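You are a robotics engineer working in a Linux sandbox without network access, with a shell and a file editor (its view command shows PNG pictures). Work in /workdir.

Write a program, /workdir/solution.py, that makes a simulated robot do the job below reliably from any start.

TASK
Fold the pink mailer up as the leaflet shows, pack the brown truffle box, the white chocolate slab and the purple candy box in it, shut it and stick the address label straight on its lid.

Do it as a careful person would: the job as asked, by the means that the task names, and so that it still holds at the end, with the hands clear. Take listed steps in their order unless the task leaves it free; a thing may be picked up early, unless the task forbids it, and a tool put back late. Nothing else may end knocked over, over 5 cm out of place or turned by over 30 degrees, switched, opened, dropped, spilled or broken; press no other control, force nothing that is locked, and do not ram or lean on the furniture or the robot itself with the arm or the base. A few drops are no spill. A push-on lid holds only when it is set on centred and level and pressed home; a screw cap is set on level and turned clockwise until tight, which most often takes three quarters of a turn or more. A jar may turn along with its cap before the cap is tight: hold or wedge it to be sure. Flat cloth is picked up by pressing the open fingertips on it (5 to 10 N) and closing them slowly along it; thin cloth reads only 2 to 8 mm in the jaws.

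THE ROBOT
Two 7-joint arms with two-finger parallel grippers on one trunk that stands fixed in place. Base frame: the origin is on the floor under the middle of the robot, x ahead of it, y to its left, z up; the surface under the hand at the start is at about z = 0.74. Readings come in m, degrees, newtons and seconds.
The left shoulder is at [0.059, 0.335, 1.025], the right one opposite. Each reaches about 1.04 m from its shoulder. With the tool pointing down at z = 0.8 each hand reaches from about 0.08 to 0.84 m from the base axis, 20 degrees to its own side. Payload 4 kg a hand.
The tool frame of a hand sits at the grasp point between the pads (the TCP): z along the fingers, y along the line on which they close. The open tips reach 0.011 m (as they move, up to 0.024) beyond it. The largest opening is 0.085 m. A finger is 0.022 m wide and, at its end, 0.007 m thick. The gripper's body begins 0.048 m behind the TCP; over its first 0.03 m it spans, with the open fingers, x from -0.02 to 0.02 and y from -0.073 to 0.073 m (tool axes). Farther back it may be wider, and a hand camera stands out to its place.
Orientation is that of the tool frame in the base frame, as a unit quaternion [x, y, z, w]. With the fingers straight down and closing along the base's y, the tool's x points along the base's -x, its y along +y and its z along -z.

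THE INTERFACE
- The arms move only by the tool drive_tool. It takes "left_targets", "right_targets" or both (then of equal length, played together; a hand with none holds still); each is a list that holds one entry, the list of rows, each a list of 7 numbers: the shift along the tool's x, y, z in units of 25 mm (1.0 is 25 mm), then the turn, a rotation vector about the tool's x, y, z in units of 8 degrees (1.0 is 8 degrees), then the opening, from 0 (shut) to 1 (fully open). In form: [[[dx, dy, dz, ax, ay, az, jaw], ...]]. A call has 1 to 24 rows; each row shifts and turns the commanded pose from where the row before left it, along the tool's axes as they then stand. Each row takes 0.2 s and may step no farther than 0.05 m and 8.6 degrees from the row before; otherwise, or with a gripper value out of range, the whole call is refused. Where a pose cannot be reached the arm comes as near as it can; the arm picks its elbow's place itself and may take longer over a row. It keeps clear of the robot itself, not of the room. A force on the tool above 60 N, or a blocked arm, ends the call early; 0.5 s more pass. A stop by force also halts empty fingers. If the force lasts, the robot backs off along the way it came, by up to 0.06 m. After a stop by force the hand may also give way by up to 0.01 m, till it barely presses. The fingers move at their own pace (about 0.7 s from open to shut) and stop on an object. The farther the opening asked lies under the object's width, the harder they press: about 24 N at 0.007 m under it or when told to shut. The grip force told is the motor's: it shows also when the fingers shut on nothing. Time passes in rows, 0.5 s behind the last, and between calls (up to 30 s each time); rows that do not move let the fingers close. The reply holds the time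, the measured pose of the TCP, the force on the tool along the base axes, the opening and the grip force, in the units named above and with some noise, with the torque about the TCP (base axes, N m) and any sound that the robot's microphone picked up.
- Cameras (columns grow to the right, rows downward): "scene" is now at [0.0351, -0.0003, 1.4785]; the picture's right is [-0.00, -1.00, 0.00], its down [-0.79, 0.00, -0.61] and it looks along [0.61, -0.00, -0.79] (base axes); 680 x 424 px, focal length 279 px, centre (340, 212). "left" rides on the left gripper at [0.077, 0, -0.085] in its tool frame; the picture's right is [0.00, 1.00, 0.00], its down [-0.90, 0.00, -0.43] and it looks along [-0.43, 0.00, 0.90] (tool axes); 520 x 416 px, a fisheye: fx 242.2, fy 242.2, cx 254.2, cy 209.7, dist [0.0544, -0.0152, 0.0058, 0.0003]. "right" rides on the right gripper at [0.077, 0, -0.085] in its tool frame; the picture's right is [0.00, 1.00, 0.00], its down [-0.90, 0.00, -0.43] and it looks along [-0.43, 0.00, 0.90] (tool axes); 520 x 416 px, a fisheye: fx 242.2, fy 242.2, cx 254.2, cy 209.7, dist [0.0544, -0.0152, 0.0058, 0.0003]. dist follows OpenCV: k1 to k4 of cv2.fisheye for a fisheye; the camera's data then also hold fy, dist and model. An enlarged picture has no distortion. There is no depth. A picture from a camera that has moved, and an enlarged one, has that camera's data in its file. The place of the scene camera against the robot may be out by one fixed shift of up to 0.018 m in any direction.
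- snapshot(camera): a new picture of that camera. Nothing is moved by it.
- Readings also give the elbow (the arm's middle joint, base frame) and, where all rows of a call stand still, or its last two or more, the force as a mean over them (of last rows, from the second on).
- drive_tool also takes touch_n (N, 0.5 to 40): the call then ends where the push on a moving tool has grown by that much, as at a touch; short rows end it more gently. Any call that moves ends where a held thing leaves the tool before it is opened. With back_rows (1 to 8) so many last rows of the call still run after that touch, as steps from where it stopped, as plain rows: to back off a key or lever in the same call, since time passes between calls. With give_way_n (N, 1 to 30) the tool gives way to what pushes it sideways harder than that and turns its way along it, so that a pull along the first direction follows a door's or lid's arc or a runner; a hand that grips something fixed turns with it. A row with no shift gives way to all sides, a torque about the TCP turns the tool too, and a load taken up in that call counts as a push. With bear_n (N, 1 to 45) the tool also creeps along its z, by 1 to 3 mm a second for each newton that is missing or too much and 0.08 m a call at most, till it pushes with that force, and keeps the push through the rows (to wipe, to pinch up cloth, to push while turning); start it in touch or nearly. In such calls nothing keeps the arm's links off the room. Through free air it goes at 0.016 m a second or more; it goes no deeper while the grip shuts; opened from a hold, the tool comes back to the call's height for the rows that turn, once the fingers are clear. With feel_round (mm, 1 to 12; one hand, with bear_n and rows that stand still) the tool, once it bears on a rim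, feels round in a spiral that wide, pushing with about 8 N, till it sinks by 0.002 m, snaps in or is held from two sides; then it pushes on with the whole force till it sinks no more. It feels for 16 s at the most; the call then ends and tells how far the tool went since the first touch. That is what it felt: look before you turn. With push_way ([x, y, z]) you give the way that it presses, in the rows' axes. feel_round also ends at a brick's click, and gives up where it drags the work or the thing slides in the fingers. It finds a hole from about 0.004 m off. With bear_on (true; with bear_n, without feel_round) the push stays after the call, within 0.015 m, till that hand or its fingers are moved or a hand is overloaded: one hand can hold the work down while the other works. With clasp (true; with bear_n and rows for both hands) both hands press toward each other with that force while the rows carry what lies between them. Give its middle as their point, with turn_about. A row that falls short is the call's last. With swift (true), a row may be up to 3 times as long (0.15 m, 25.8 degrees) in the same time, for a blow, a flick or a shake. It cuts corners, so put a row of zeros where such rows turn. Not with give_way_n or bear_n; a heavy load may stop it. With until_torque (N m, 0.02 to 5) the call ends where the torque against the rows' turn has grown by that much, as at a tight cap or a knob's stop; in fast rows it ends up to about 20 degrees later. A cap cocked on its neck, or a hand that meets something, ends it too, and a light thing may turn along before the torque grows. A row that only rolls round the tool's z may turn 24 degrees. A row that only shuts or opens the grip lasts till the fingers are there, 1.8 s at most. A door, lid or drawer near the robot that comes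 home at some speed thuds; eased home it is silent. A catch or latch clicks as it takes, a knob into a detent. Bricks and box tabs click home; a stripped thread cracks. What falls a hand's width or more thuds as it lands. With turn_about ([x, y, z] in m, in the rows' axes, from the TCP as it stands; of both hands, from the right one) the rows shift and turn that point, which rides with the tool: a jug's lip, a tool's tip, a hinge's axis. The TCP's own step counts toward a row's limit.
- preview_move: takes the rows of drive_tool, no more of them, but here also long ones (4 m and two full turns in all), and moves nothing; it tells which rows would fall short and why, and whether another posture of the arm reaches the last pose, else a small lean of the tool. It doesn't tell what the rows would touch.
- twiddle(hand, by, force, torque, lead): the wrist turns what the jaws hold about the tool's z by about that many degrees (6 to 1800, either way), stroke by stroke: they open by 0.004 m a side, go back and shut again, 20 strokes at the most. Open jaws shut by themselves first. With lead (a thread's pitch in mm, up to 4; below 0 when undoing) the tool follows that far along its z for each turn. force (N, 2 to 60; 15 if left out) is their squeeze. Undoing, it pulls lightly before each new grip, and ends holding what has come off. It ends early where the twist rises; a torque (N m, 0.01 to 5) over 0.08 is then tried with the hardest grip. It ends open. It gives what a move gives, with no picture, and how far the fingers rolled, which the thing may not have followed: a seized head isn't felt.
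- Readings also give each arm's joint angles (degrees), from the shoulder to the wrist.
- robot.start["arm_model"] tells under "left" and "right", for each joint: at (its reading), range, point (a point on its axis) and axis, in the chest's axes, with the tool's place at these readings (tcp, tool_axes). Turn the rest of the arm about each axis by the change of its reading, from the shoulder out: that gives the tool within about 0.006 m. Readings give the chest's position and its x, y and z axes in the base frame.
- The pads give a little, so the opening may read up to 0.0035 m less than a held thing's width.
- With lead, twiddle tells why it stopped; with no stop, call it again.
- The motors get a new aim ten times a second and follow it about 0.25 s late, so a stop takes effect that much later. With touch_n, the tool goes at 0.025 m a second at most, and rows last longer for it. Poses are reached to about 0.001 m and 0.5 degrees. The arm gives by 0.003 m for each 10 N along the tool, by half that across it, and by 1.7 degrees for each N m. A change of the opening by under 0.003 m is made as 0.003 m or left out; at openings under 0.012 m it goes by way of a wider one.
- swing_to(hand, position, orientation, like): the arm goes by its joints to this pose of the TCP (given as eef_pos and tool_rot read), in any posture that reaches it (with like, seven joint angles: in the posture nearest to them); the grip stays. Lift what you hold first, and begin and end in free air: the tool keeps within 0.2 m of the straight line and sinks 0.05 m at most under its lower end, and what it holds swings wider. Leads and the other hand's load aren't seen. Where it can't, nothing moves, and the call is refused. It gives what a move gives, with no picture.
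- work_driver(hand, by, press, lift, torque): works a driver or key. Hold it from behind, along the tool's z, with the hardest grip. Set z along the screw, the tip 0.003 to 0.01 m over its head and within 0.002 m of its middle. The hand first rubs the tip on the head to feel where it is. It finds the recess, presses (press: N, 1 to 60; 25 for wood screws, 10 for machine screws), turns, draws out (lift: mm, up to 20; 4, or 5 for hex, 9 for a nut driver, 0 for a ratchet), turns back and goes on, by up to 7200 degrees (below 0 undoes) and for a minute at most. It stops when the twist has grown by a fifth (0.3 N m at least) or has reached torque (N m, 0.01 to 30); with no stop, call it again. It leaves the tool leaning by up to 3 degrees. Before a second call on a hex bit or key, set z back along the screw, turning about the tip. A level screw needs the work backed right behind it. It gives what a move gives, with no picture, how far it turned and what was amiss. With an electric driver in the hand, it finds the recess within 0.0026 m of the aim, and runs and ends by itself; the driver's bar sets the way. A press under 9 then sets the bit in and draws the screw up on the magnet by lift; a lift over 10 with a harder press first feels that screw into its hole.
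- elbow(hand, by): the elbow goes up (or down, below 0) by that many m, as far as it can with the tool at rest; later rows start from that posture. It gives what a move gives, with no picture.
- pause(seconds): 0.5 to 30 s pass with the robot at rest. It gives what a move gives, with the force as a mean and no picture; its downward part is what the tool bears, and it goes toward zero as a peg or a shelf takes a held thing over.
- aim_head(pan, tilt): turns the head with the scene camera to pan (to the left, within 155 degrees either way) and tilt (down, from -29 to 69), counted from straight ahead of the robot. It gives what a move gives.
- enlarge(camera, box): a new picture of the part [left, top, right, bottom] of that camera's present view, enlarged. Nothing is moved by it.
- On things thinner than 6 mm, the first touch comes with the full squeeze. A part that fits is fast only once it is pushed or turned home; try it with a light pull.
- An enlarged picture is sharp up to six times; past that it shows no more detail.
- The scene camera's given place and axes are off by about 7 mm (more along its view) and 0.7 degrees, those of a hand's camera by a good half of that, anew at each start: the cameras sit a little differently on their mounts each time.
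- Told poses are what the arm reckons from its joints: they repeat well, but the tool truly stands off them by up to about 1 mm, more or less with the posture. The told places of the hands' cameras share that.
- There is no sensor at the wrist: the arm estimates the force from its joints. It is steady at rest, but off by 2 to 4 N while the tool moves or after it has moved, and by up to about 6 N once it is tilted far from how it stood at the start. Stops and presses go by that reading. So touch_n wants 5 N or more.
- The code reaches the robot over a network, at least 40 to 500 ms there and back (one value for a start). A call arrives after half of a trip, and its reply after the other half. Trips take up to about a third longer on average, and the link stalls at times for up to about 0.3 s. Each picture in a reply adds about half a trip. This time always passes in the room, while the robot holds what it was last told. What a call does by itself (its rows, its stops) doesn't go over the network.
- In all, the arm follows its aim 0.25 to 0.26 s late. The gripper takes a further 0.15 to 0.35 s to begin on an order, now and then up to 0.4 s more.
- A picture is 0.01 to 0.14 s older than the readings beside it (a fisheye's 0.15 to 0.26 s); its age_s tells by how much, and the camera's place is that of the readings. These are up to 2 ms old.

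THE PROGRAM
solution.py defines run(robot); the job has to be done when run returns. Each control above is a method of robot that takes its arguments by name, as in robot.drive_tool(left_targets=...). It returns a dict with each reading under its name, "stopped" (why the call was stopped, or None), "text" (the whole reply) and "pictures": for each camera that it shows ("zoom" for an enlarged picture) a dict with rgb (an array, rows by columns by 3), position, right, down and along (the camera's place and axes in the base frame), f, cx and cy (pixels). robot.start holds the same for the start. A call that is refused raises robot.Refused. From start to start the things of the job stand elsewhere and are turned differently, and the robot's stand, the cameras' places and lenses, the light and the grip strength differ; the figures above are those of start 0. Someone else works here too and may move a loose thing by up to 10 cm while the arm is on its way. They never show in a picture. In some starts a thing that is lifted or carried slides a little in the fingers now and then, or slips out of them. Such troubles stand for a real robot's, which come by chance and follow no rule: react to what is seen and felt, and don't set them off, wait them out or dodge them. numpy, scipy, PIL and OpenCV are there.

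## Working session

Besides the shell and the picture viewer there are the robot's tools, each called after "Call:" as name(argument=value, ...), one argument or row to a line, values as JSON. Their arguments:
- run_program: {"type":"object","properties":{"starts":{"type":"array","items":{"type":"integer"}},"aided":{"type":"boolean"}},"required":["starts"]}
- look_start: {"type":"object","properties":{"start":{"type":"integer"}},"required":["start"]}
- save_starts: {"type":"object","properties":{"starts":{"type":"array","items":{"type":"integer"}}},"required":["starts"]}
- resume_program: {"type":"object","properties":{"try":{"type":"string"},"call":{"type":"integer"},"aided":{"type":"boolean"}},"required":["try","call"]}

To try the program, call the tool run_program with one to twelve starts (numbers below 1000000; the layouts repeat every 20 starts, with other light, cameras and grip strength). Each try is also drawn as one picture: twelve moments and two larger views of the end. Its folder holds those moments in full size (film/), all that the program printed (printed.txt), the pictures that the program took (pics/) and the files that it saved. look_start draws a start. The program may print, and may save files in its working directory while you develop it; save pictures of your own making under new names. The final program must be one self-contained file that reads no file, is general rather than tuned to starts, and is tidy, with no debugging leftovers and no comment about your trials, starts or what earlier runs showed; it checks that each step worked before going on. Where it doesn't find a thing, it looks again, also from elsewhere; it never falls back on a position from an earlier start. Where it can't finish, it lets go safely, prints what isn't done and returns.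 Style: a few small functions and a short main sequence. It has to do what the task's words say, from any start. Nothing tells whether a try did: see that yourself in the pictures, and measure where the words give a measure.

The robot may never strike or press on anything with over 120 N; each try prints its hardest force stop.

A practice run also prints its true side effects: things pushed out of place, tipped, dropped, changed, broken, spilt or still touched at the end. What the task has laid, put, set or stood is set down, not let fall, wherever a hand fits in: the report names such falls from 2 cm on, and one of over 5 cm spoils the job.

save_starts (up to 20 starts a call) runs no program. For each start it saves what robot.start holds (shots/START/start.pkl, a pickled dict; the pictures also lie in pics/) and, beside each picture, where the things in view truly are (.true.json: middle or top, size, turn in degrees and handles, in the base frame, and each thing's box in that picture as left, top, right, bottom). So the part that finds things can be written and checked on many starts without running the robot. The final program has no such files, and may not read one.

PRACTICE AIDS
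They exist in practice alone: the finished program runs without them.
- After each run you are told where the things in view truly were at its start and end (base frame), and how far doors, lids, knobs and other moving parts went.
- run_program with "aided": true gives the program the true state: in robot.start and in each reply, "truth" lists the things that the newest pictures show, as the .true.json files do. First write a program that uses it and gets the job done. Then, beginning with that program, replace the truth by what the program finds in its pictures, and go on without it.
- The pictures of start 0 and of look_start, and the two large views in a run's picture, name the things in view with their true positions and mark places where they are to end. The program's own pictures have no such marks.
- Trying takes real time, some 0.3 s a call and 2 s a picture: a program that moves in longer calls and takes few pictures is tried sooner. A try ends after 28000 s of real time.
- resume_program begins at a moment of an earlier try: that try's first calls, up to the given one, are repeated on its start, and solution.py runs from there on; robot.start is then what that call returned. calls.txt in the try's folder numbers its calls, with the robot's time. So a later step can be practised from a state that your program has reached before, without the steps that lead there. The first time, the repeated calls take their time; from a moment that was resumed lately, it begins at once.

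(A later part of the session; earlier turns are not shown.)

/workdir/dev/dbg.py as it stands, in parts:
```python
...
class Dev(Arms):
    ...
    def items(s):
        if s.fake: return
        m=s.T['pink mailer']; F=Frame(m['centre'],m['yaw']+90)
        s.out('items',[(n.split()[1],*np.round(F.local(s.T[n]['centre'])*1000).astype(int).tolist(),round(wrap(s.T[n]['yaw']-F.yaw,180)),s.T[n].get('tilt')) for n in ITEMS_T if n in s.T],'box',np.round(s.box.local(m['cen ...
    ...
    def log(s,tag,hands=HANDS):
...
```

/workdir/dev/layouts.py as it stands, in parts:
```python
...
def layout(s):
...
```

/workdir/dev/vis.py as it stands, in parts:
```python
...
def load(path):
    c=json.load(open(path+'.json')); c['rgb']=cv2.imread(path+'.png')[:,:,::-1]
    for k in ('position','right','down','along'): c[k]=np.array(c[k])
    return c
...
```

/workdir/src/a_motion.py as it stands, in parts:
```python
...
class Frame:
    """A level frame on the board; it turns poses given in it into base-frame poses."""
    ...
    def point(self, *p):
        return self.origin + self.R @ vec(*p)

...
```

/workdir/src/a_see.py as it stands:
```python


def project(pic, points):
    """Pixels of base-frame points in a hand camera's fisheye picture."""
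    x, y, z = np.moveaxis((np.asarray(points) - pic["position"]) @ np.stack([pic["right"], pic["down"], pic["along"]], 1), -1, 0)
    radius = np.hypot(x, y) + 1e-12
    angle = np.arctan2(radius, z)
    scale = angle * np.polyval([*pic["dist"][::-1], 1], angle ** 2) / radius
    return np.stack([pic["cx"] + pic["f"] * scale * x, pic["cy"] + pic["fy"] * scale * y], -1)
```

View /workdir/pics/a.png

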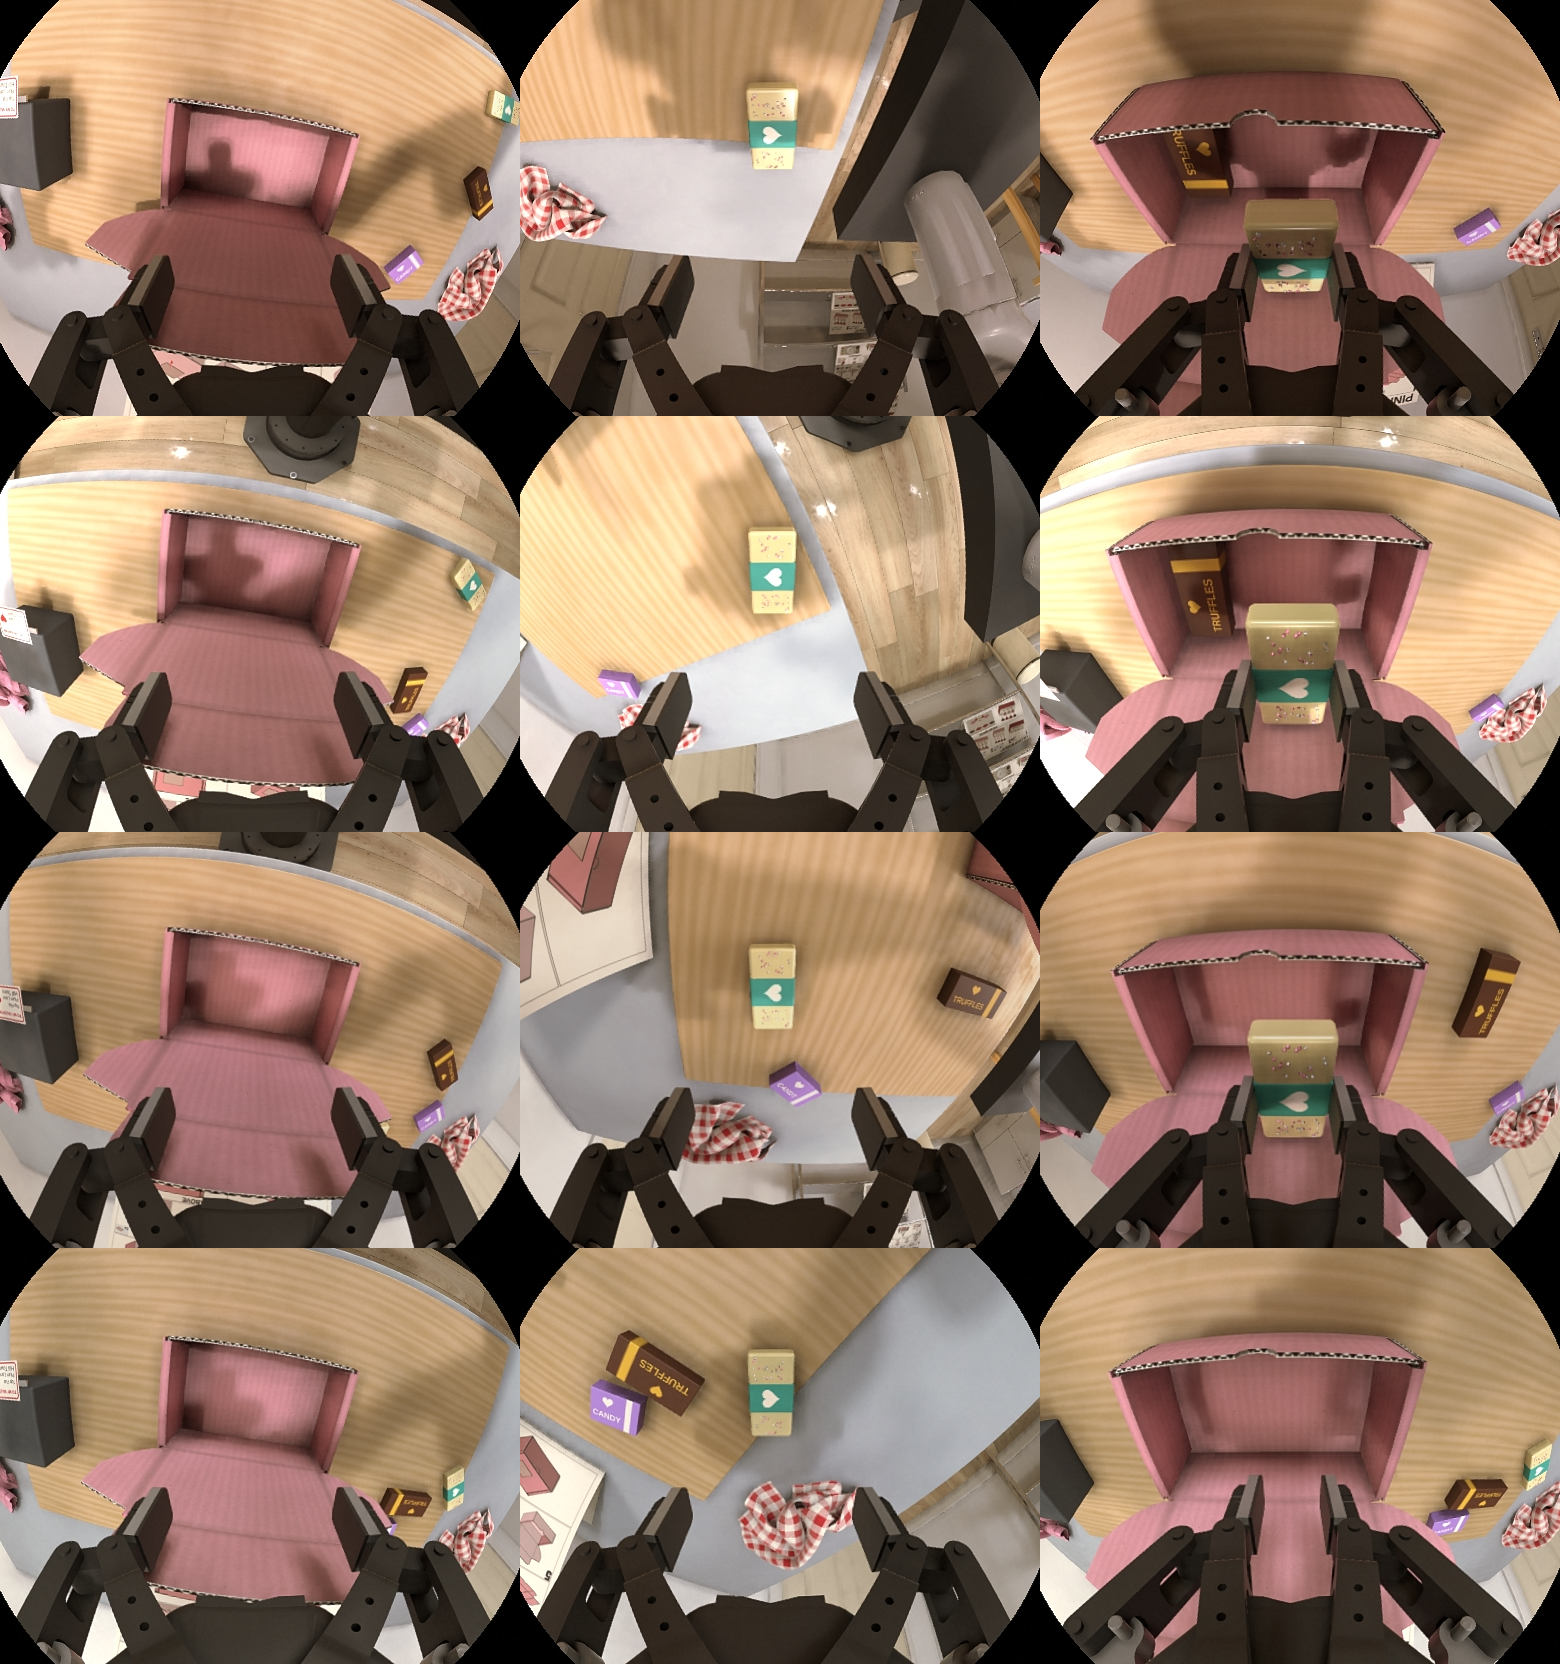

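```bash
cd /workdir && python3 - <<'E'
import pickle,numpy as np,glob,json
from scipy.spatial.transform import Rotation as Rot
N=('brown truffle box','white chocolate slab','purple candy box')
for s in (11,19,4,18):
    for i,n in enumerate(N):
        d=pickle.load(open(f'runs/040_start{s}/view_held{i}.pkl','rb')); r=d['read']; t=d['T'][n]
        R=Rot.from_quat(r['left_tool_rot']).as_matrix(); p=np.array(r['left_eef_pos'])+.022*R[:,2]
        m=d['T']['pink mailer']; Y=Rot.from_euler('z',m['yaw']+90,degrees=True).as_matrix()
        print(s,n[:14],n in d['now'],np.round((np.array(t['centre'])-p)@Y*1000,1),'tilt',t.get('tilt'),'w%.1f'%(r['left_gripper_width']*1000),r['left_gripper_force'])
import sys; sys.path.insert(0,'dev')
from layouts import layout
for k in range(20):
    T=layout(k); print(k,T['parcel board']['centre'],T['parcel board']['yaw'],T['address label']['centre'],T['address label']['yaw'])
E
grep -h NOTE runs/040_start{4,18,11}/log.txt | cut -c1-200; grep -hE "^(took|set|items)" runs/040_start{4,18}/log.txt | cut -c1-170; ls shots
```

```text
11 brown truffle  True [ 1.5 -0.4  0.6] tilt 0 w40.0 28.3
11 white chocolat True [ 0.9 -0.9 -0.2] tilt 0 w39.7 27.5
11 purple candy b True [ 1.  -1.4  2.3] tilt 0 w41.9 28.2
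19 brown truffle  True [ 1.2  0.3 -1.9] tilt 1 w40.0 34.4
19 white chocolat True [ 2.2  0.9 -0.9] tilt 0 w39.1 25.6
19 purple candy b True [0.8 0.  1.1] tilt 0 w41.8 34.4
4 brown truffle  True [   2.5   55.4 -129.8] tilt 0 w31.3 0.0
4 white chocolat True [0.4 0.  0.7] tilt 0 w39.1 24.8
4 purple candy b True [0.2 0.5 1.6] tilt 1 w42.0 25.0
18 brown truffle  True [120.1 289.  -91.9] tilt 0 w33.3 0.0
18 white chocolat True [ 71.2 352.7 -93.1] tilt 0 w30.9 0.1
18 purple candy b True [-1.1 -0.3  1.4] tilt 0 w42.2 22.7
0 [np.float64(0.61), np.float64(-0.07), 0.744] -90.0 [0.563, -0.39, 0.824] -90.0
1 [0.51, -0.02, 0.744] -90.0 [0.463, -0.34, 0.824] -90.0
2 [0.61, -0.07, 0.744] -90.0 [0.563, -0.39, 0.824] -90.0
3 [0.51, -0.12, 0.744] -90.0 [0.463, -0.44, 0.824] -90.0
4 [0.56, -0.02, 0.744] -90.0 [0.513, -0.34, 0.824] -90.0
5 [0.51, -0.02, 0.744] -90.0 [0.463, -0.34, 0.824] -90.0
6 [0.51, -0.02, 0.744] -90.0 [0.463, -0.34, 0.824] -90.0
7 [0.51, -0.02, 0.744] -90.0 [0.463, -0.34, 0.824] -90.0
8 [np.float64(0.56), np.float64(0.030000000000000027), 0.744] -90.0 [0.513, -0.29, 0.824] -90.0
9 [0.56, -0.02, 0.744] -90.0 [0.513, -0.34, 0.824] -90.0
10 [0.56, -0.02, 0.744] -90.0 [0.513, -0.34, 0.824] -90.0
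11 [0.46, -0.12, 0.744] -90.0 [0.413, -0.44, 0.824] -90.0
12 [0.51, 0.03, 0.744] -90.0 [0.463, -0.29, 0.824] -90.0
13 [np.float64(0.5680000000000001), np.float64(0.029000000000000026), 0.744] -90.0 [0.521, -0.291, 0.824] -89.0
14 [0.46, -0.07, 0.744] -90.0 [0.413, -0.39, 0.824] -90.0
15 [0.564, -0.006, 0.744] -90.0 [0.518, -0.326, 0.824] -90.0
16 [np.float64(0.61), np.float64(-0.020000000000000018), 0.744] -90.0 [0.563, -0.34, 0.824] -90.0
17 [0.51, -0.02, 0.744] -90.0 [0.463, -0.34, 0.824] -90.0
18 [0.51, -0.02, 0.744] -90.0 [0.463, -0.34, 0.824] -90.0
19 [0.61, -0.12, 0.744] -90.0 [0.563, -0.44, 0.824] -90.0
NOTE t166 heard: click, click []
NOTE t238 heard: click, click []
NOTE t269 heard: thud | stopped in row 10 (left hand): the held thing left the tool; the commanded pose is now the measured one []
NOTE t151 heard: click, click []
NOTE t215 heard: click, click []
NOTE t237 stopped in row 4 (left hand): the held thing left the tool; the commanded pose is now the measured one []
NOTE t258 stopped in row 4 (left hand): the held thing left the tool; the commanded pose is now the measured one []
NOTE t164 heard: click, click []
NOTE t231 heard: click, click []
took     t264 l 59,338,6 F1,0,0 w40.0 | d0,3,1 y0 BW=89 LBE=90 LFE=90 LIW=94 LOW=90 LWT=85
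set      t272 l 5,-18,8 F0,-3,2 w31.3 | d0,0,1 y0 BW=89 FW=90 LIW=94 RBE=90 RFE=90 RIW=86 ROW=90 RWT=94
items [('truffle', -13, 206, 8, 0, 0), ('chocolate', 216, 243, 7, -82, 0), ('candy', 168, 375, 8, -43, 0)] box [0. 0. 1.] 0.0
took     t288 l 216,244,6 F-2,-0,-0 w39.1 | d0,0,1 y0 BW=89 LBE=90 LFE=90 LIW=94 LOW=90 LWT=85
set      t297 l 5,19,9 F-1,0,3 w39.1 | d0,0,1 y0 BW=89 FW=90 LBE=90 LFE=90 LIW=94 LOW=90 LWT=85 RIW=86
items [('truffle', -13, 206, 8, 0, 0), ('chocolate', 7, 55, 10, -5, 0), ('candy', 168, 375, 8, -43, 0)] box [0. 0. 1.] 0.0
took     t315 | d0,0,1 y0 LBE=90 LIW=94 LOW=90 LWT=85 RWT=94 bw~89
set      t328 l 6,1,10 F2,-2,4 w42.0 | d0,0,1 y0 BW=89 FW=90 LBE=90 LFE=90 LIW=94 LOW=90 LWT=85 RIW=86 ROW=90
items [('truffle', -13, 206, 8, 0, 0), ('chocolate', 6, 58, 10, -6, 0), ('candy', 6, 1, 11, 0, 0)] box [0. 0. 1.] 0.0
items [('truffle', -13, 206, 8, 0, 0), ('chocolate', 6, 58, 10, -6, 0), ('candy', 6, 1, 11, 0, 0)] box [0. 0. 1.] 0.0
took     t236 l 118,279,6 F2,-0,2 w40.1 | d0,1,1 y0 BW=89 LBE=90 LFE=90 LIW=94 LOW=90 LWT=85
set      t245 l 5,-18,8 F0,0,2 w33.3 | d0,0,1 y0 BW=89 FW=89 LIW=94 RBE=90 RFE=90 RIW=86 ROW=90 RWT=93
items [('truffle', 124, 272, 8, 87, 0), ('chocolate', 80, 377, 7, 37, 0), ('candy', 183, 248, 8, -79, 0)] box [0. 0. 1.] 0.0
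took     t257 l 80,377,7 F0,0,2 w39.4 | d0,0,1 y0 LBE=90 LFE=90 LIW=94 LOW=90 LWT=85 bw~89
set      t264 l 5,18,8 F-0,-0,2 w30.9 | d0,0,1 y0 BW=89 FW=89 LBE=90 LFE=90 LIW=94 LOW=90 LWT=85 RIW=86
items [('truffle', 124, 272, 8, 87, 0), ('chocolate', 76, 372, 7, 34, 0), ('candy', 183, 248, 8, -79, 0)] box [0. 0. 1.] 0.0
took     t277 l 182,249,7 F1,1,0 w42.2 | d0,0,1 y0 BW=89 LBE=90 LFE=90 LIW=94 LOW=90 LWT=85
set      t286 l 5,2,9 F-1,-1,4 w42.2 | d0,0,1 y0 BW=89 FW=89 LBE=90 LFE=90 LIW=94 LOW=90 LWT=85 RIW=86 ROW=90
items [('truffle', 124, 272, 8, 87, 0), ('chocolate', 76, 372, 7, 34, 0), ('candy', 4, 2, 11, 0, 0)] box [0. 0. 1.] 0.0
items [('truffle', 124, 272, 8, 87, 0), ('chocolate', 76, 372, 7, 34, 0), ('candy', 4, 2, 11, 0, 0)] box [0. 0. 1.] 0.0
0
1
10
11
12
13
14
15
16
17
18
19
2
3
4
5
6
7
8
9
```

Call:
save_starts(
  starts=[100,101,102,103,104,105,106,107,108,109,110,111,112,113,114,115,116,117,118,119],
)

```text
shots/100: start.pkl, pics/000_scene.true.json, pics/000_right.true.json, pics/000_left.true.json
shots/101: start.pkl, pics/000_scene.true.json, pics/000_right.true.json, pics/000_left.true.json
shots/102: start.pkl, pics/000_scene.true.json, pics/000_right.true.json, pics/000_left.true.json
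shots/103: start.pkl, pics/000_scene.true.json, pics/000_right.true.json, pics/000_left.true.json
shots/104: start.pkl, pics/000_scene.true.json, pics/000_right.true.json, pics/000_left.true.json
shots/105: start.pkl, pics/000_scene.true.json, pics/000_right.true.json, pics/000_left.true.json
shots/106: start.pkl, pics/000_scene.true.json, pics/000_right.true.json, pics/000_left.true.json
shots/107: start.pkl, pics/000_scene.true.json, pics/000_right.true.json, pics/000_left.true.json
shots/108: start.pkl, pics/000_scene.true.json, pics/000_right.true.json, pics/000_left.true.json
shots/109: start.pkl, pics/000_scene.true.json, pics/000_right.true.json, pics/000_left.true.json
shots/110: start.pkl, pics/000_scene.true.json, pics/000_right.true.json, pics/000_left.true.json
shots/111: start.pkl, pics/000_scene.true.json, pics/000_right.true.json, pics/000_left.true.json
shots/112: start.pkl, pics/000_scene.true.json, pics/000_right.true.json, pics/000_left.true.json
shots/113: start.pkl, pics/000_scene.true.json, pics/000_right.true.json, pics/000_left.true.json
shots/114: start.pkl, pics/000_scene.true.json, pics/000_right.true.json, pics/000_left.true.json
shots/115: start.pkl, pics/000_scene.true.json, pics/000_right.true.json, pics/000_left.true.json
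shots/116: start.pkl, pics/000_scene.true.json, pics/000_right.true.json, pics/000_left.true.json
shots/117: start.pkl, pics/000_scene.true.json, pics/000_right.true.json, pics/000_left.true.json
shots/118: start.pkl, pics/000_scene.true.json, pics/000_right.true.json, pics/000_left.true.json
shots/119: start.pkl, pics/000_scene.true.json, pics/000_right.true.json, pics/000_left.true.json
```

```bash
cd /workdir && cat > dev/colours.py <<'E'
import pickle,numpy as np,cv2,sys,glob
sys.path.insert(0,'dev')
from layouts import layout
exec(open('src/a_motion.py').read())
def project(pic, points):
    x, y, z = np.moveaxis((np.asarray(points) - pic["position"]) @ np.stack([pic["right"], pic["down"], pic["along"]], 1), -1, 0)
    radius = np.hypot(x, y) + 1e-12
    angle = np.arctan2(radius, z)
    scale = angle * np.polyval([*pic["dist"][::-1], 1], angle ** 2) / radius
    return np.stack([pic["cx"] + pic["f"] * scale * x, pic["cy"] + pic["fy"] * scale * y], -1)
S={}
for n in [*range(20),*range(100,120)]:
    st=pickle.load(open(f'shots/{n}/start.pkl','rb')); T=layout(n%20)
    for h in ('left','right'):
        pic=st['pictures'][h]; rgb=cv2.GaussianBlur(pic['rgb'].astype(np.float32),(0,0),0.7)+4
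        def samp(name,F,xs,ys,z):
            P=np.array([F.point(x,y,0) for x in xs for y in ys]); P[:,2]=z
            u=project(pic,P); ok=(u[:,0]>15)&(u[:,0]<505)&(u[:,1]>3)&(u[:,1]<250)&(np.hypot(u[:,0]-254,u[:,1]-210)<260)
            if ok.mean()<.5: return
            c=rgb[u[ok,1].round().astype(int),u[ok,0].round().astype(int)]
            S.setdefault(name,[]).append((n,h,c))
        m=T['pink mailer']; F=Frame(m['centre'],m['yaw']+90)
        samp('pink',F,np.linspace(-.1,.2,25),np.linspace(-.07,.07,12),.751)
        b=Frame(T['parcel board']['centre'],0)
        samp('wood',b,np.linspace(-.2,.2,30),[.25 if h=='left' else -.23],.748)
        for k,xs in (('brown truffle box',np.linspace(-.035,.035,12)),('purple candy box',np.linspace(-.02,.02,8)),('white chocolate slab',np.linspace(-.008,.008,4))):
            t=T[k]; samp(k,Frame(t['centre'],t['yaw']),xs,[-.013,.013],.748+t['size'][2])
        t=T['white chocolate slab']; samp('cream',Frame(t['centre'],t['yaw']),[-.035,-.028,.028,.035],[-.012,0,.012],.764)
        t=T['label feeder']; samp('feeder',Frame(t['centre'],0),np.linspace(0,.04,5),np.linspace(-.04,.04,5),.823)
        t=T['address label']; samp('label',Frame(t['centre'],0),np.linspace(-.017,.017,5),np.linspace(-.027,.027,7),.8235)
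import pickle; pickle.dump(S,open('pics/colours.pkl','wb'))
for k,l in S.items():
    M=np.array([np.median(np.c_[np.log(c[:,0]/c[:,1]),np.log(c[:,2]/c[:,1]),c[:,1]],0) for n,h,c in l])
    print('%-22s'%k,len(l),'red',np.round(np.percentile(M[:,0],[0,10,50,90,100]),2),'blue',np.round(np.percentile(M[:,1],[0,10,50,90,100]),2),'sum',np.round(np.percentile(M[:,0]+M[:,1],[0,10,50,90,100]),2),'G',np.round(np.percentile(M[:,2],[0,10,50,90,100])))
# scatter
im=np.full((900,900,3),255,np.uint8); col={'pink':(255,0,200),'wood':(200,140,0),'brown truffle box':(80,30,0),'purple candy box':(120,0,255),'white chocolate slab':(0,170,150),'cream':(190,190,0),'feeder':(0,0,0),'label':(0,120,255)}
for k,l in S.items():
    for n,h,c in l:
        for p in c[::max(1,len(c)//40)]:
            cv2.circle(im,(int(450+350*np.log(p[0]/p[1])),int(450-350*np.log(p[2]/p[1]))),1,col[k],-1)
for v in np.arange(-1.2,1.21,.2):
    cv2.line(im,(int(450+350*v),0),(int(450+350*v),899),(220,220,220) if abs(v)>.01 else (0,0,0)); cv2.line(im,(0,int(450+350*v)),(899,int(450+350*v)),(220,220,220) if abs(v)>.01 else (0,0,0))
cv2.imwrite('pics/a.png',im[:,:,::-1])
E
python3 dev/colours.py
```

```text
pink                   80 red [0.03 0.19 0.29 0.35 0.4 ] blue [-0.05 -0.02  0.03  0.07  0.1 ] sum [0.05 0.2  0.31 0.38 0.41] G [153. 171. 187. 209. 250.]
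wood                   80 red [0.12 0.16 0.21 0.26 0.3 ] blue [-0.41 -0.36 -0.29 -0.23 -0.1 ] sum [-0.21 -0.13 -0.08 -0.03  0.16] G [130. 145. 170. 194. 221.]
brown truffle box      73 red [0.22 0.28 0.38 0.44 0.51] blue [-0.69 -0.58 -0.44 -0.29 -0.2 ] sum [-0.31 -0.23 -0.09  0.09  0.11] G [ 45.  63.  85. 112. 140.]
label                  42 red [-0.03  0.01  0.05  0.11  0.16] blue [-0.15 -0.1  -0.04  0.    0.02] sum [-0.06 -0.03  0.01  0.04  0.08] G [179. 202. 225. 253. 258.]
purple candy box       53 red [0.14 0.17 0.22 0.31 0.35] blue [-0.15  0.14  0.29  0.35  0.39] sum [0.04 0.34 0.51 0.66 0.72] G [ 99. 119. 155. 184. 216.]
white chocolate slab   68 red [-0.68 -0.61 -0.49 -0.12  0.1 ] blue [-0.32 -0.19 -0.12 -0.07 -0.04] sum [-0.79 -0.73 -0.63 -0.26 -0.07] G [127. 154. 184. 222. 256.]
cream                  69 red [-0.03  0.    0.07  0.13  0.23] blue [-0.39 -0.32 -0.25 -0.14 -0.02] sum [-0.31 -0.23 -0.18 -0.1  -0.02] G [141. 181. 226. 256. 259.]
feeder                 34 red [-0.01  0.01  0.05  0.11  0.13] blue [-0.14 -0.11 -0.07 -0.01  0.02] sum [-0.07 -0.05 -0.01  0.03  0.07] G [ 78.  84.  96. 107. 112.]
```

View /workdir/pics/a.png

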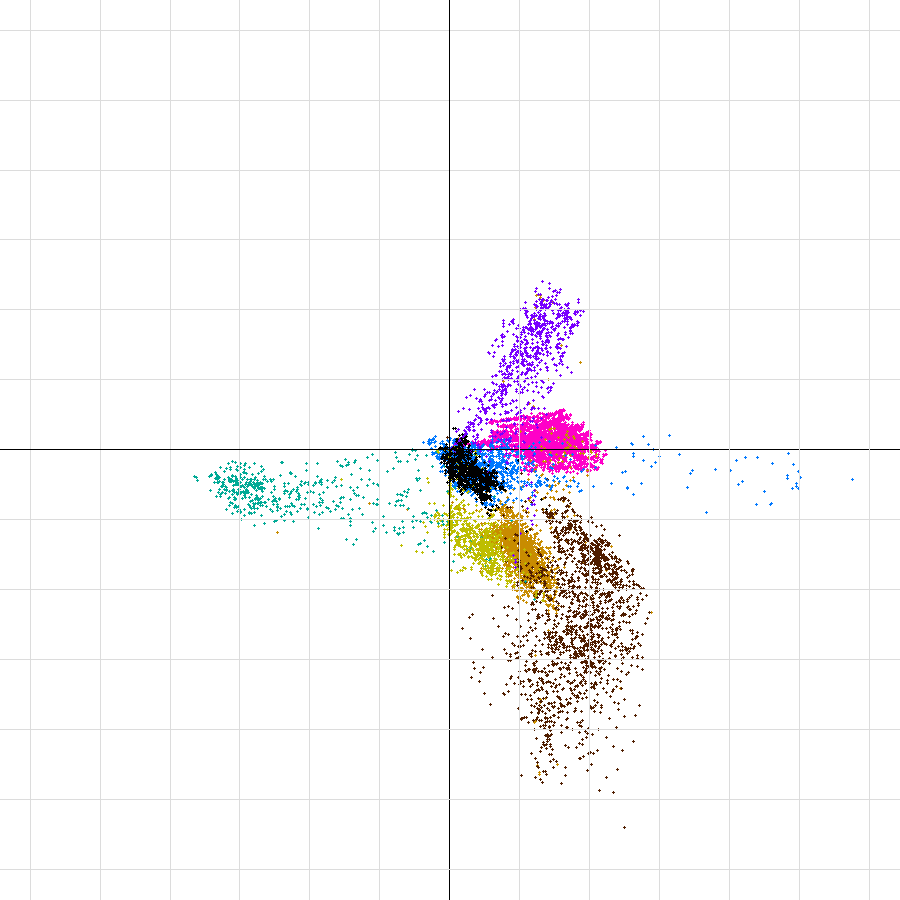

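```bash
cd /workdir && python3 - <<'E'
import pickle,numpy as np,cv2
S=pickle.load(open('pics/colours.pkl','rb'))
L=sorted((np.median(c[:,1]),n,h) for n,h,c in S['pink'])
print(L[-8:],L[:3])
ims=[]
for _,n,h in L[-5:]+L[:1]:
    rgb=pickle.load(open(f'shots/{n}/start.pkl','rb'))['pictures'][h]['rgb']
    f=np.log(cv2.GaussianBlur(rgb.astype(np.float32),(0,0),0.8)+4); s=f[...,0]+f[...,2]-2*f[...,1]
    g=cv2.applyColorMap(np.clip((s+.3)/.8*255,0,255).astype(np.uint8),cv2.COLORMAP_JET)
    ims.append(np.vstack([rgb[:,:,::-1],g]))
cv2.imwrite('pics/a.png',np.vstack([np.hstack(ims[:3]),np.hstack(ims[3:])]))
E
```

```text
[(np.float32(209.46918), 10, 'left'), (np.float32(214.19025), 10, 'right'), (np.float32(214.7425), 100, 'left'), (np.float32(220.75507), 11, 'left'), (np.float32(221.93494), 15, 'right'), (np.float32(227.83871), 106, 'left'), (np.float32(235.78616), 19, 'left'), (np.float32(250.3009), 105, 'right')] [(np.float32(152.89624), 9, 'left'), (np.float32(158.86823), 5, 'right'), (np.float32(158.93842), 109, 'right')]
```

View /workdir/pics/a.png

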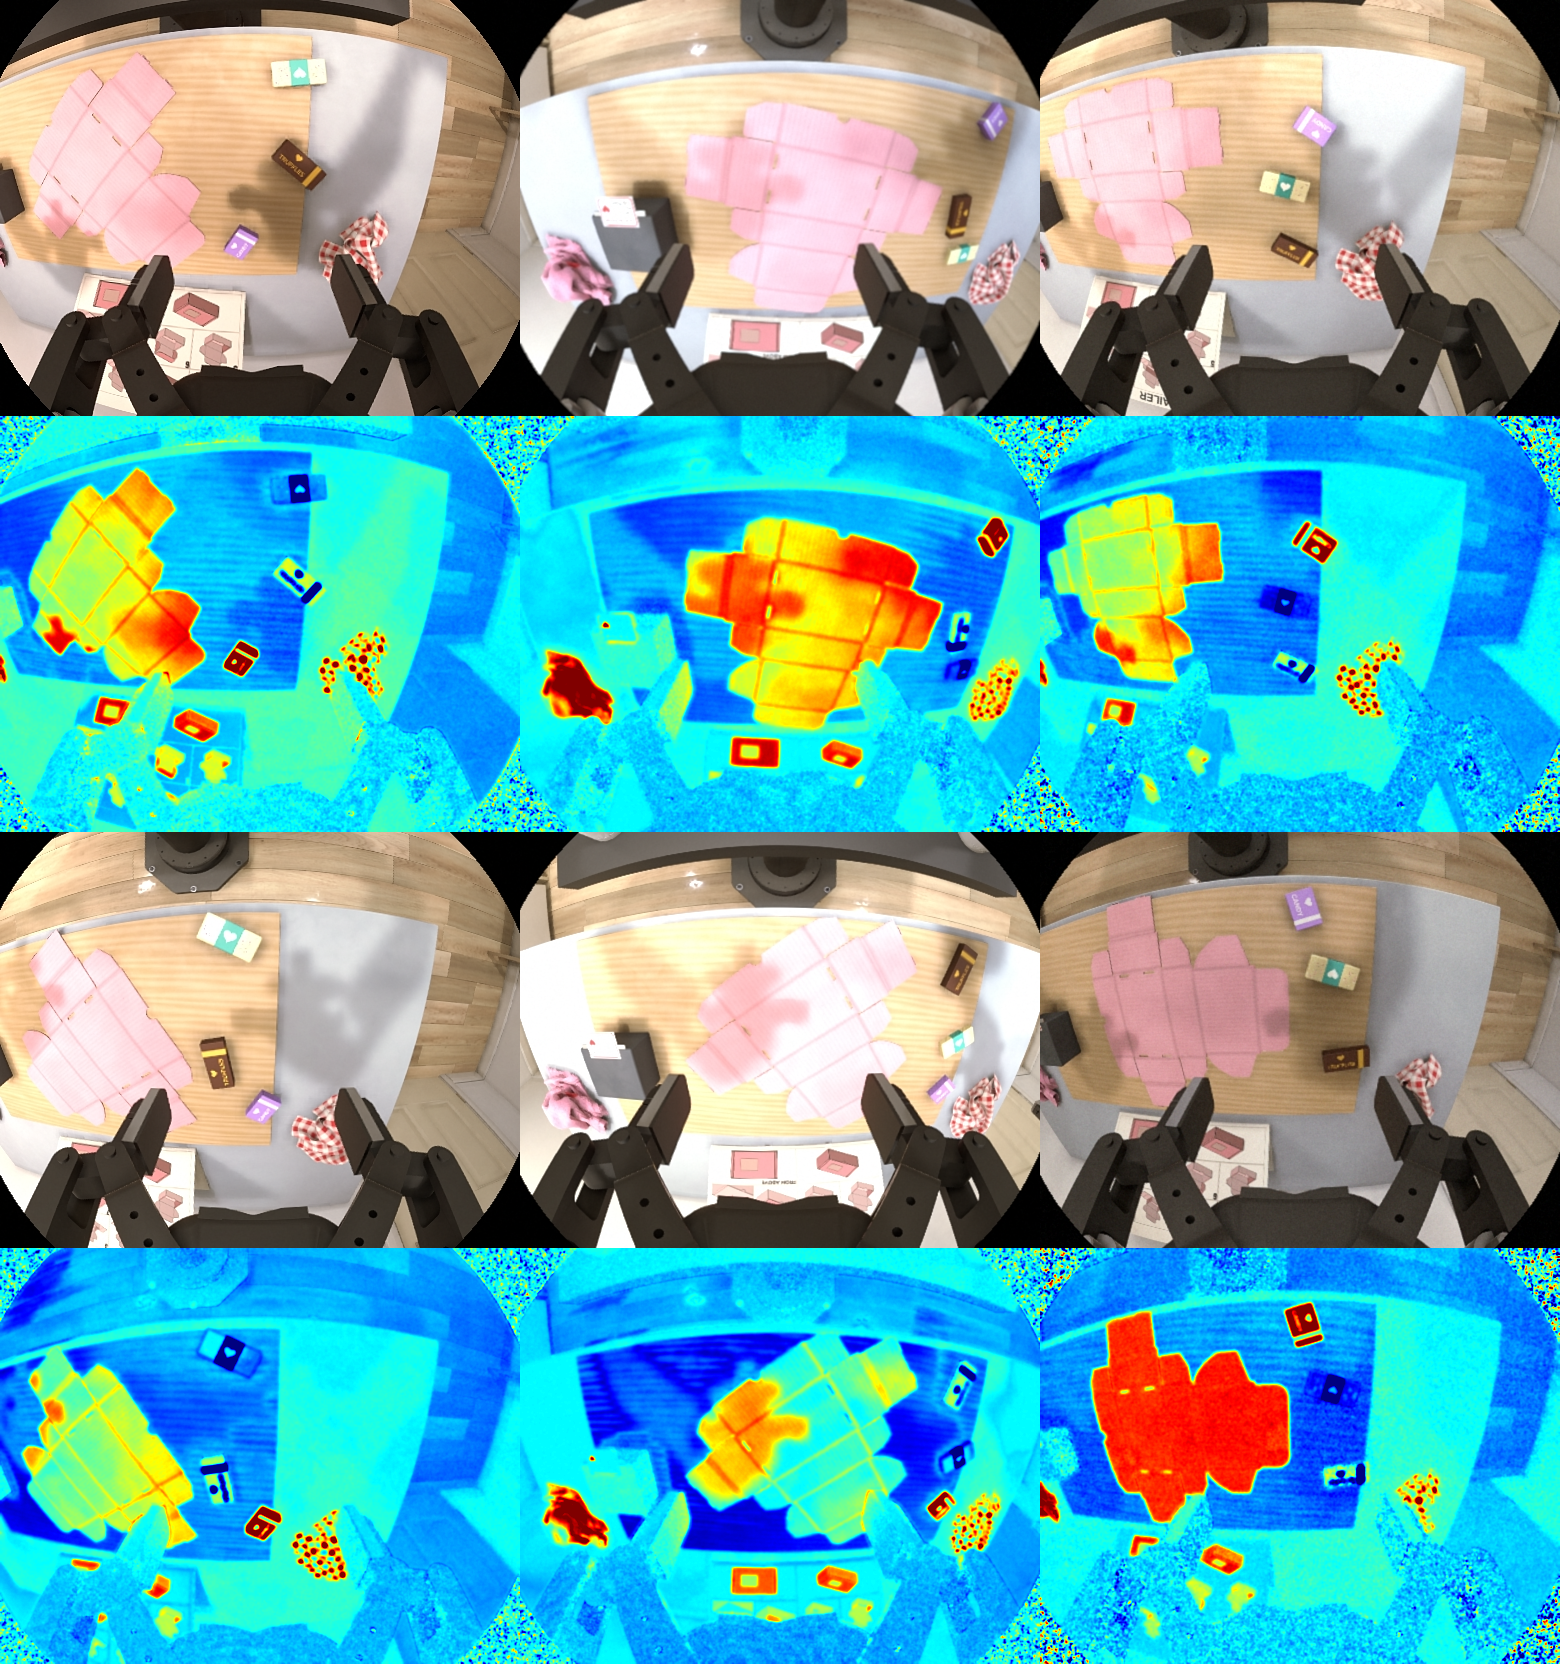

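```bash
cd /workdir && python3 - <<'E'
import pickle,cv2,numpy as np
L=['037_start11/view_feeder','037_start19/view_feeder','037_start4/view_feeder','042_start11/view_shut','042_start11/view_label','044_start11/view_labelled','037_start4/view_eared','037_start19/view_eared','040_start19/view_packed']
ims=[pickle.load(open(f'runs/{l}.pkl','rb'))['pic']['rgb'] for l in L]
cv2.imwrite('pics/a.png',np.vstack([np.hstack(ims[i:i+3]) for i in (0,3,6)])[:,:,::-1])
N=('brown truffle box','white chocolate slab','purple candy box','label feeder')
import sys; sys.path.insert(0,'dev')
from layouts import layout
for s in (11,19,4,18):
    T0=layout(s)
    for i,n in enumerate(N[:3]):
        T=pickle.load(open(f'runs/040_start{s}/view_item{i}.pkl','rb'))['T']
        print(s,n,np.round((np.array(T[n]['centre'])-T0[n]['centre'])*1000),T[n]['yaw']-T0[n]['yaw'],end=' | ')
    print()
E
```

```text
11 brown truffle box [1. 0. 0.] 0.0 | 11 white chocolate slab [1. 0. 0.] 0.0 | 11 purple candy box [1. 0. 0.] 0.0 | 
19 brown truffle box [0. 0. 0.] 0.0 | 19 white chocolate slab [0. 0. 0.] 0.0 | 19 purple candy box [0. 0. 0.] 0.0 | 
4 brown truffle box [0. 0. 0.] 0.0 | 4 white chocolate slab [0. 0. 0.] 0.0 | 4 purple candy box [0. 0. 0.] 0.0 | 
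18 brown truffle box [0. 0. 0.] 0.0 | 18 white chocolate slab [0. 0. 0.] 0.0 | 18 purple candy box [1. 0. 0.] 0.0 | 
```

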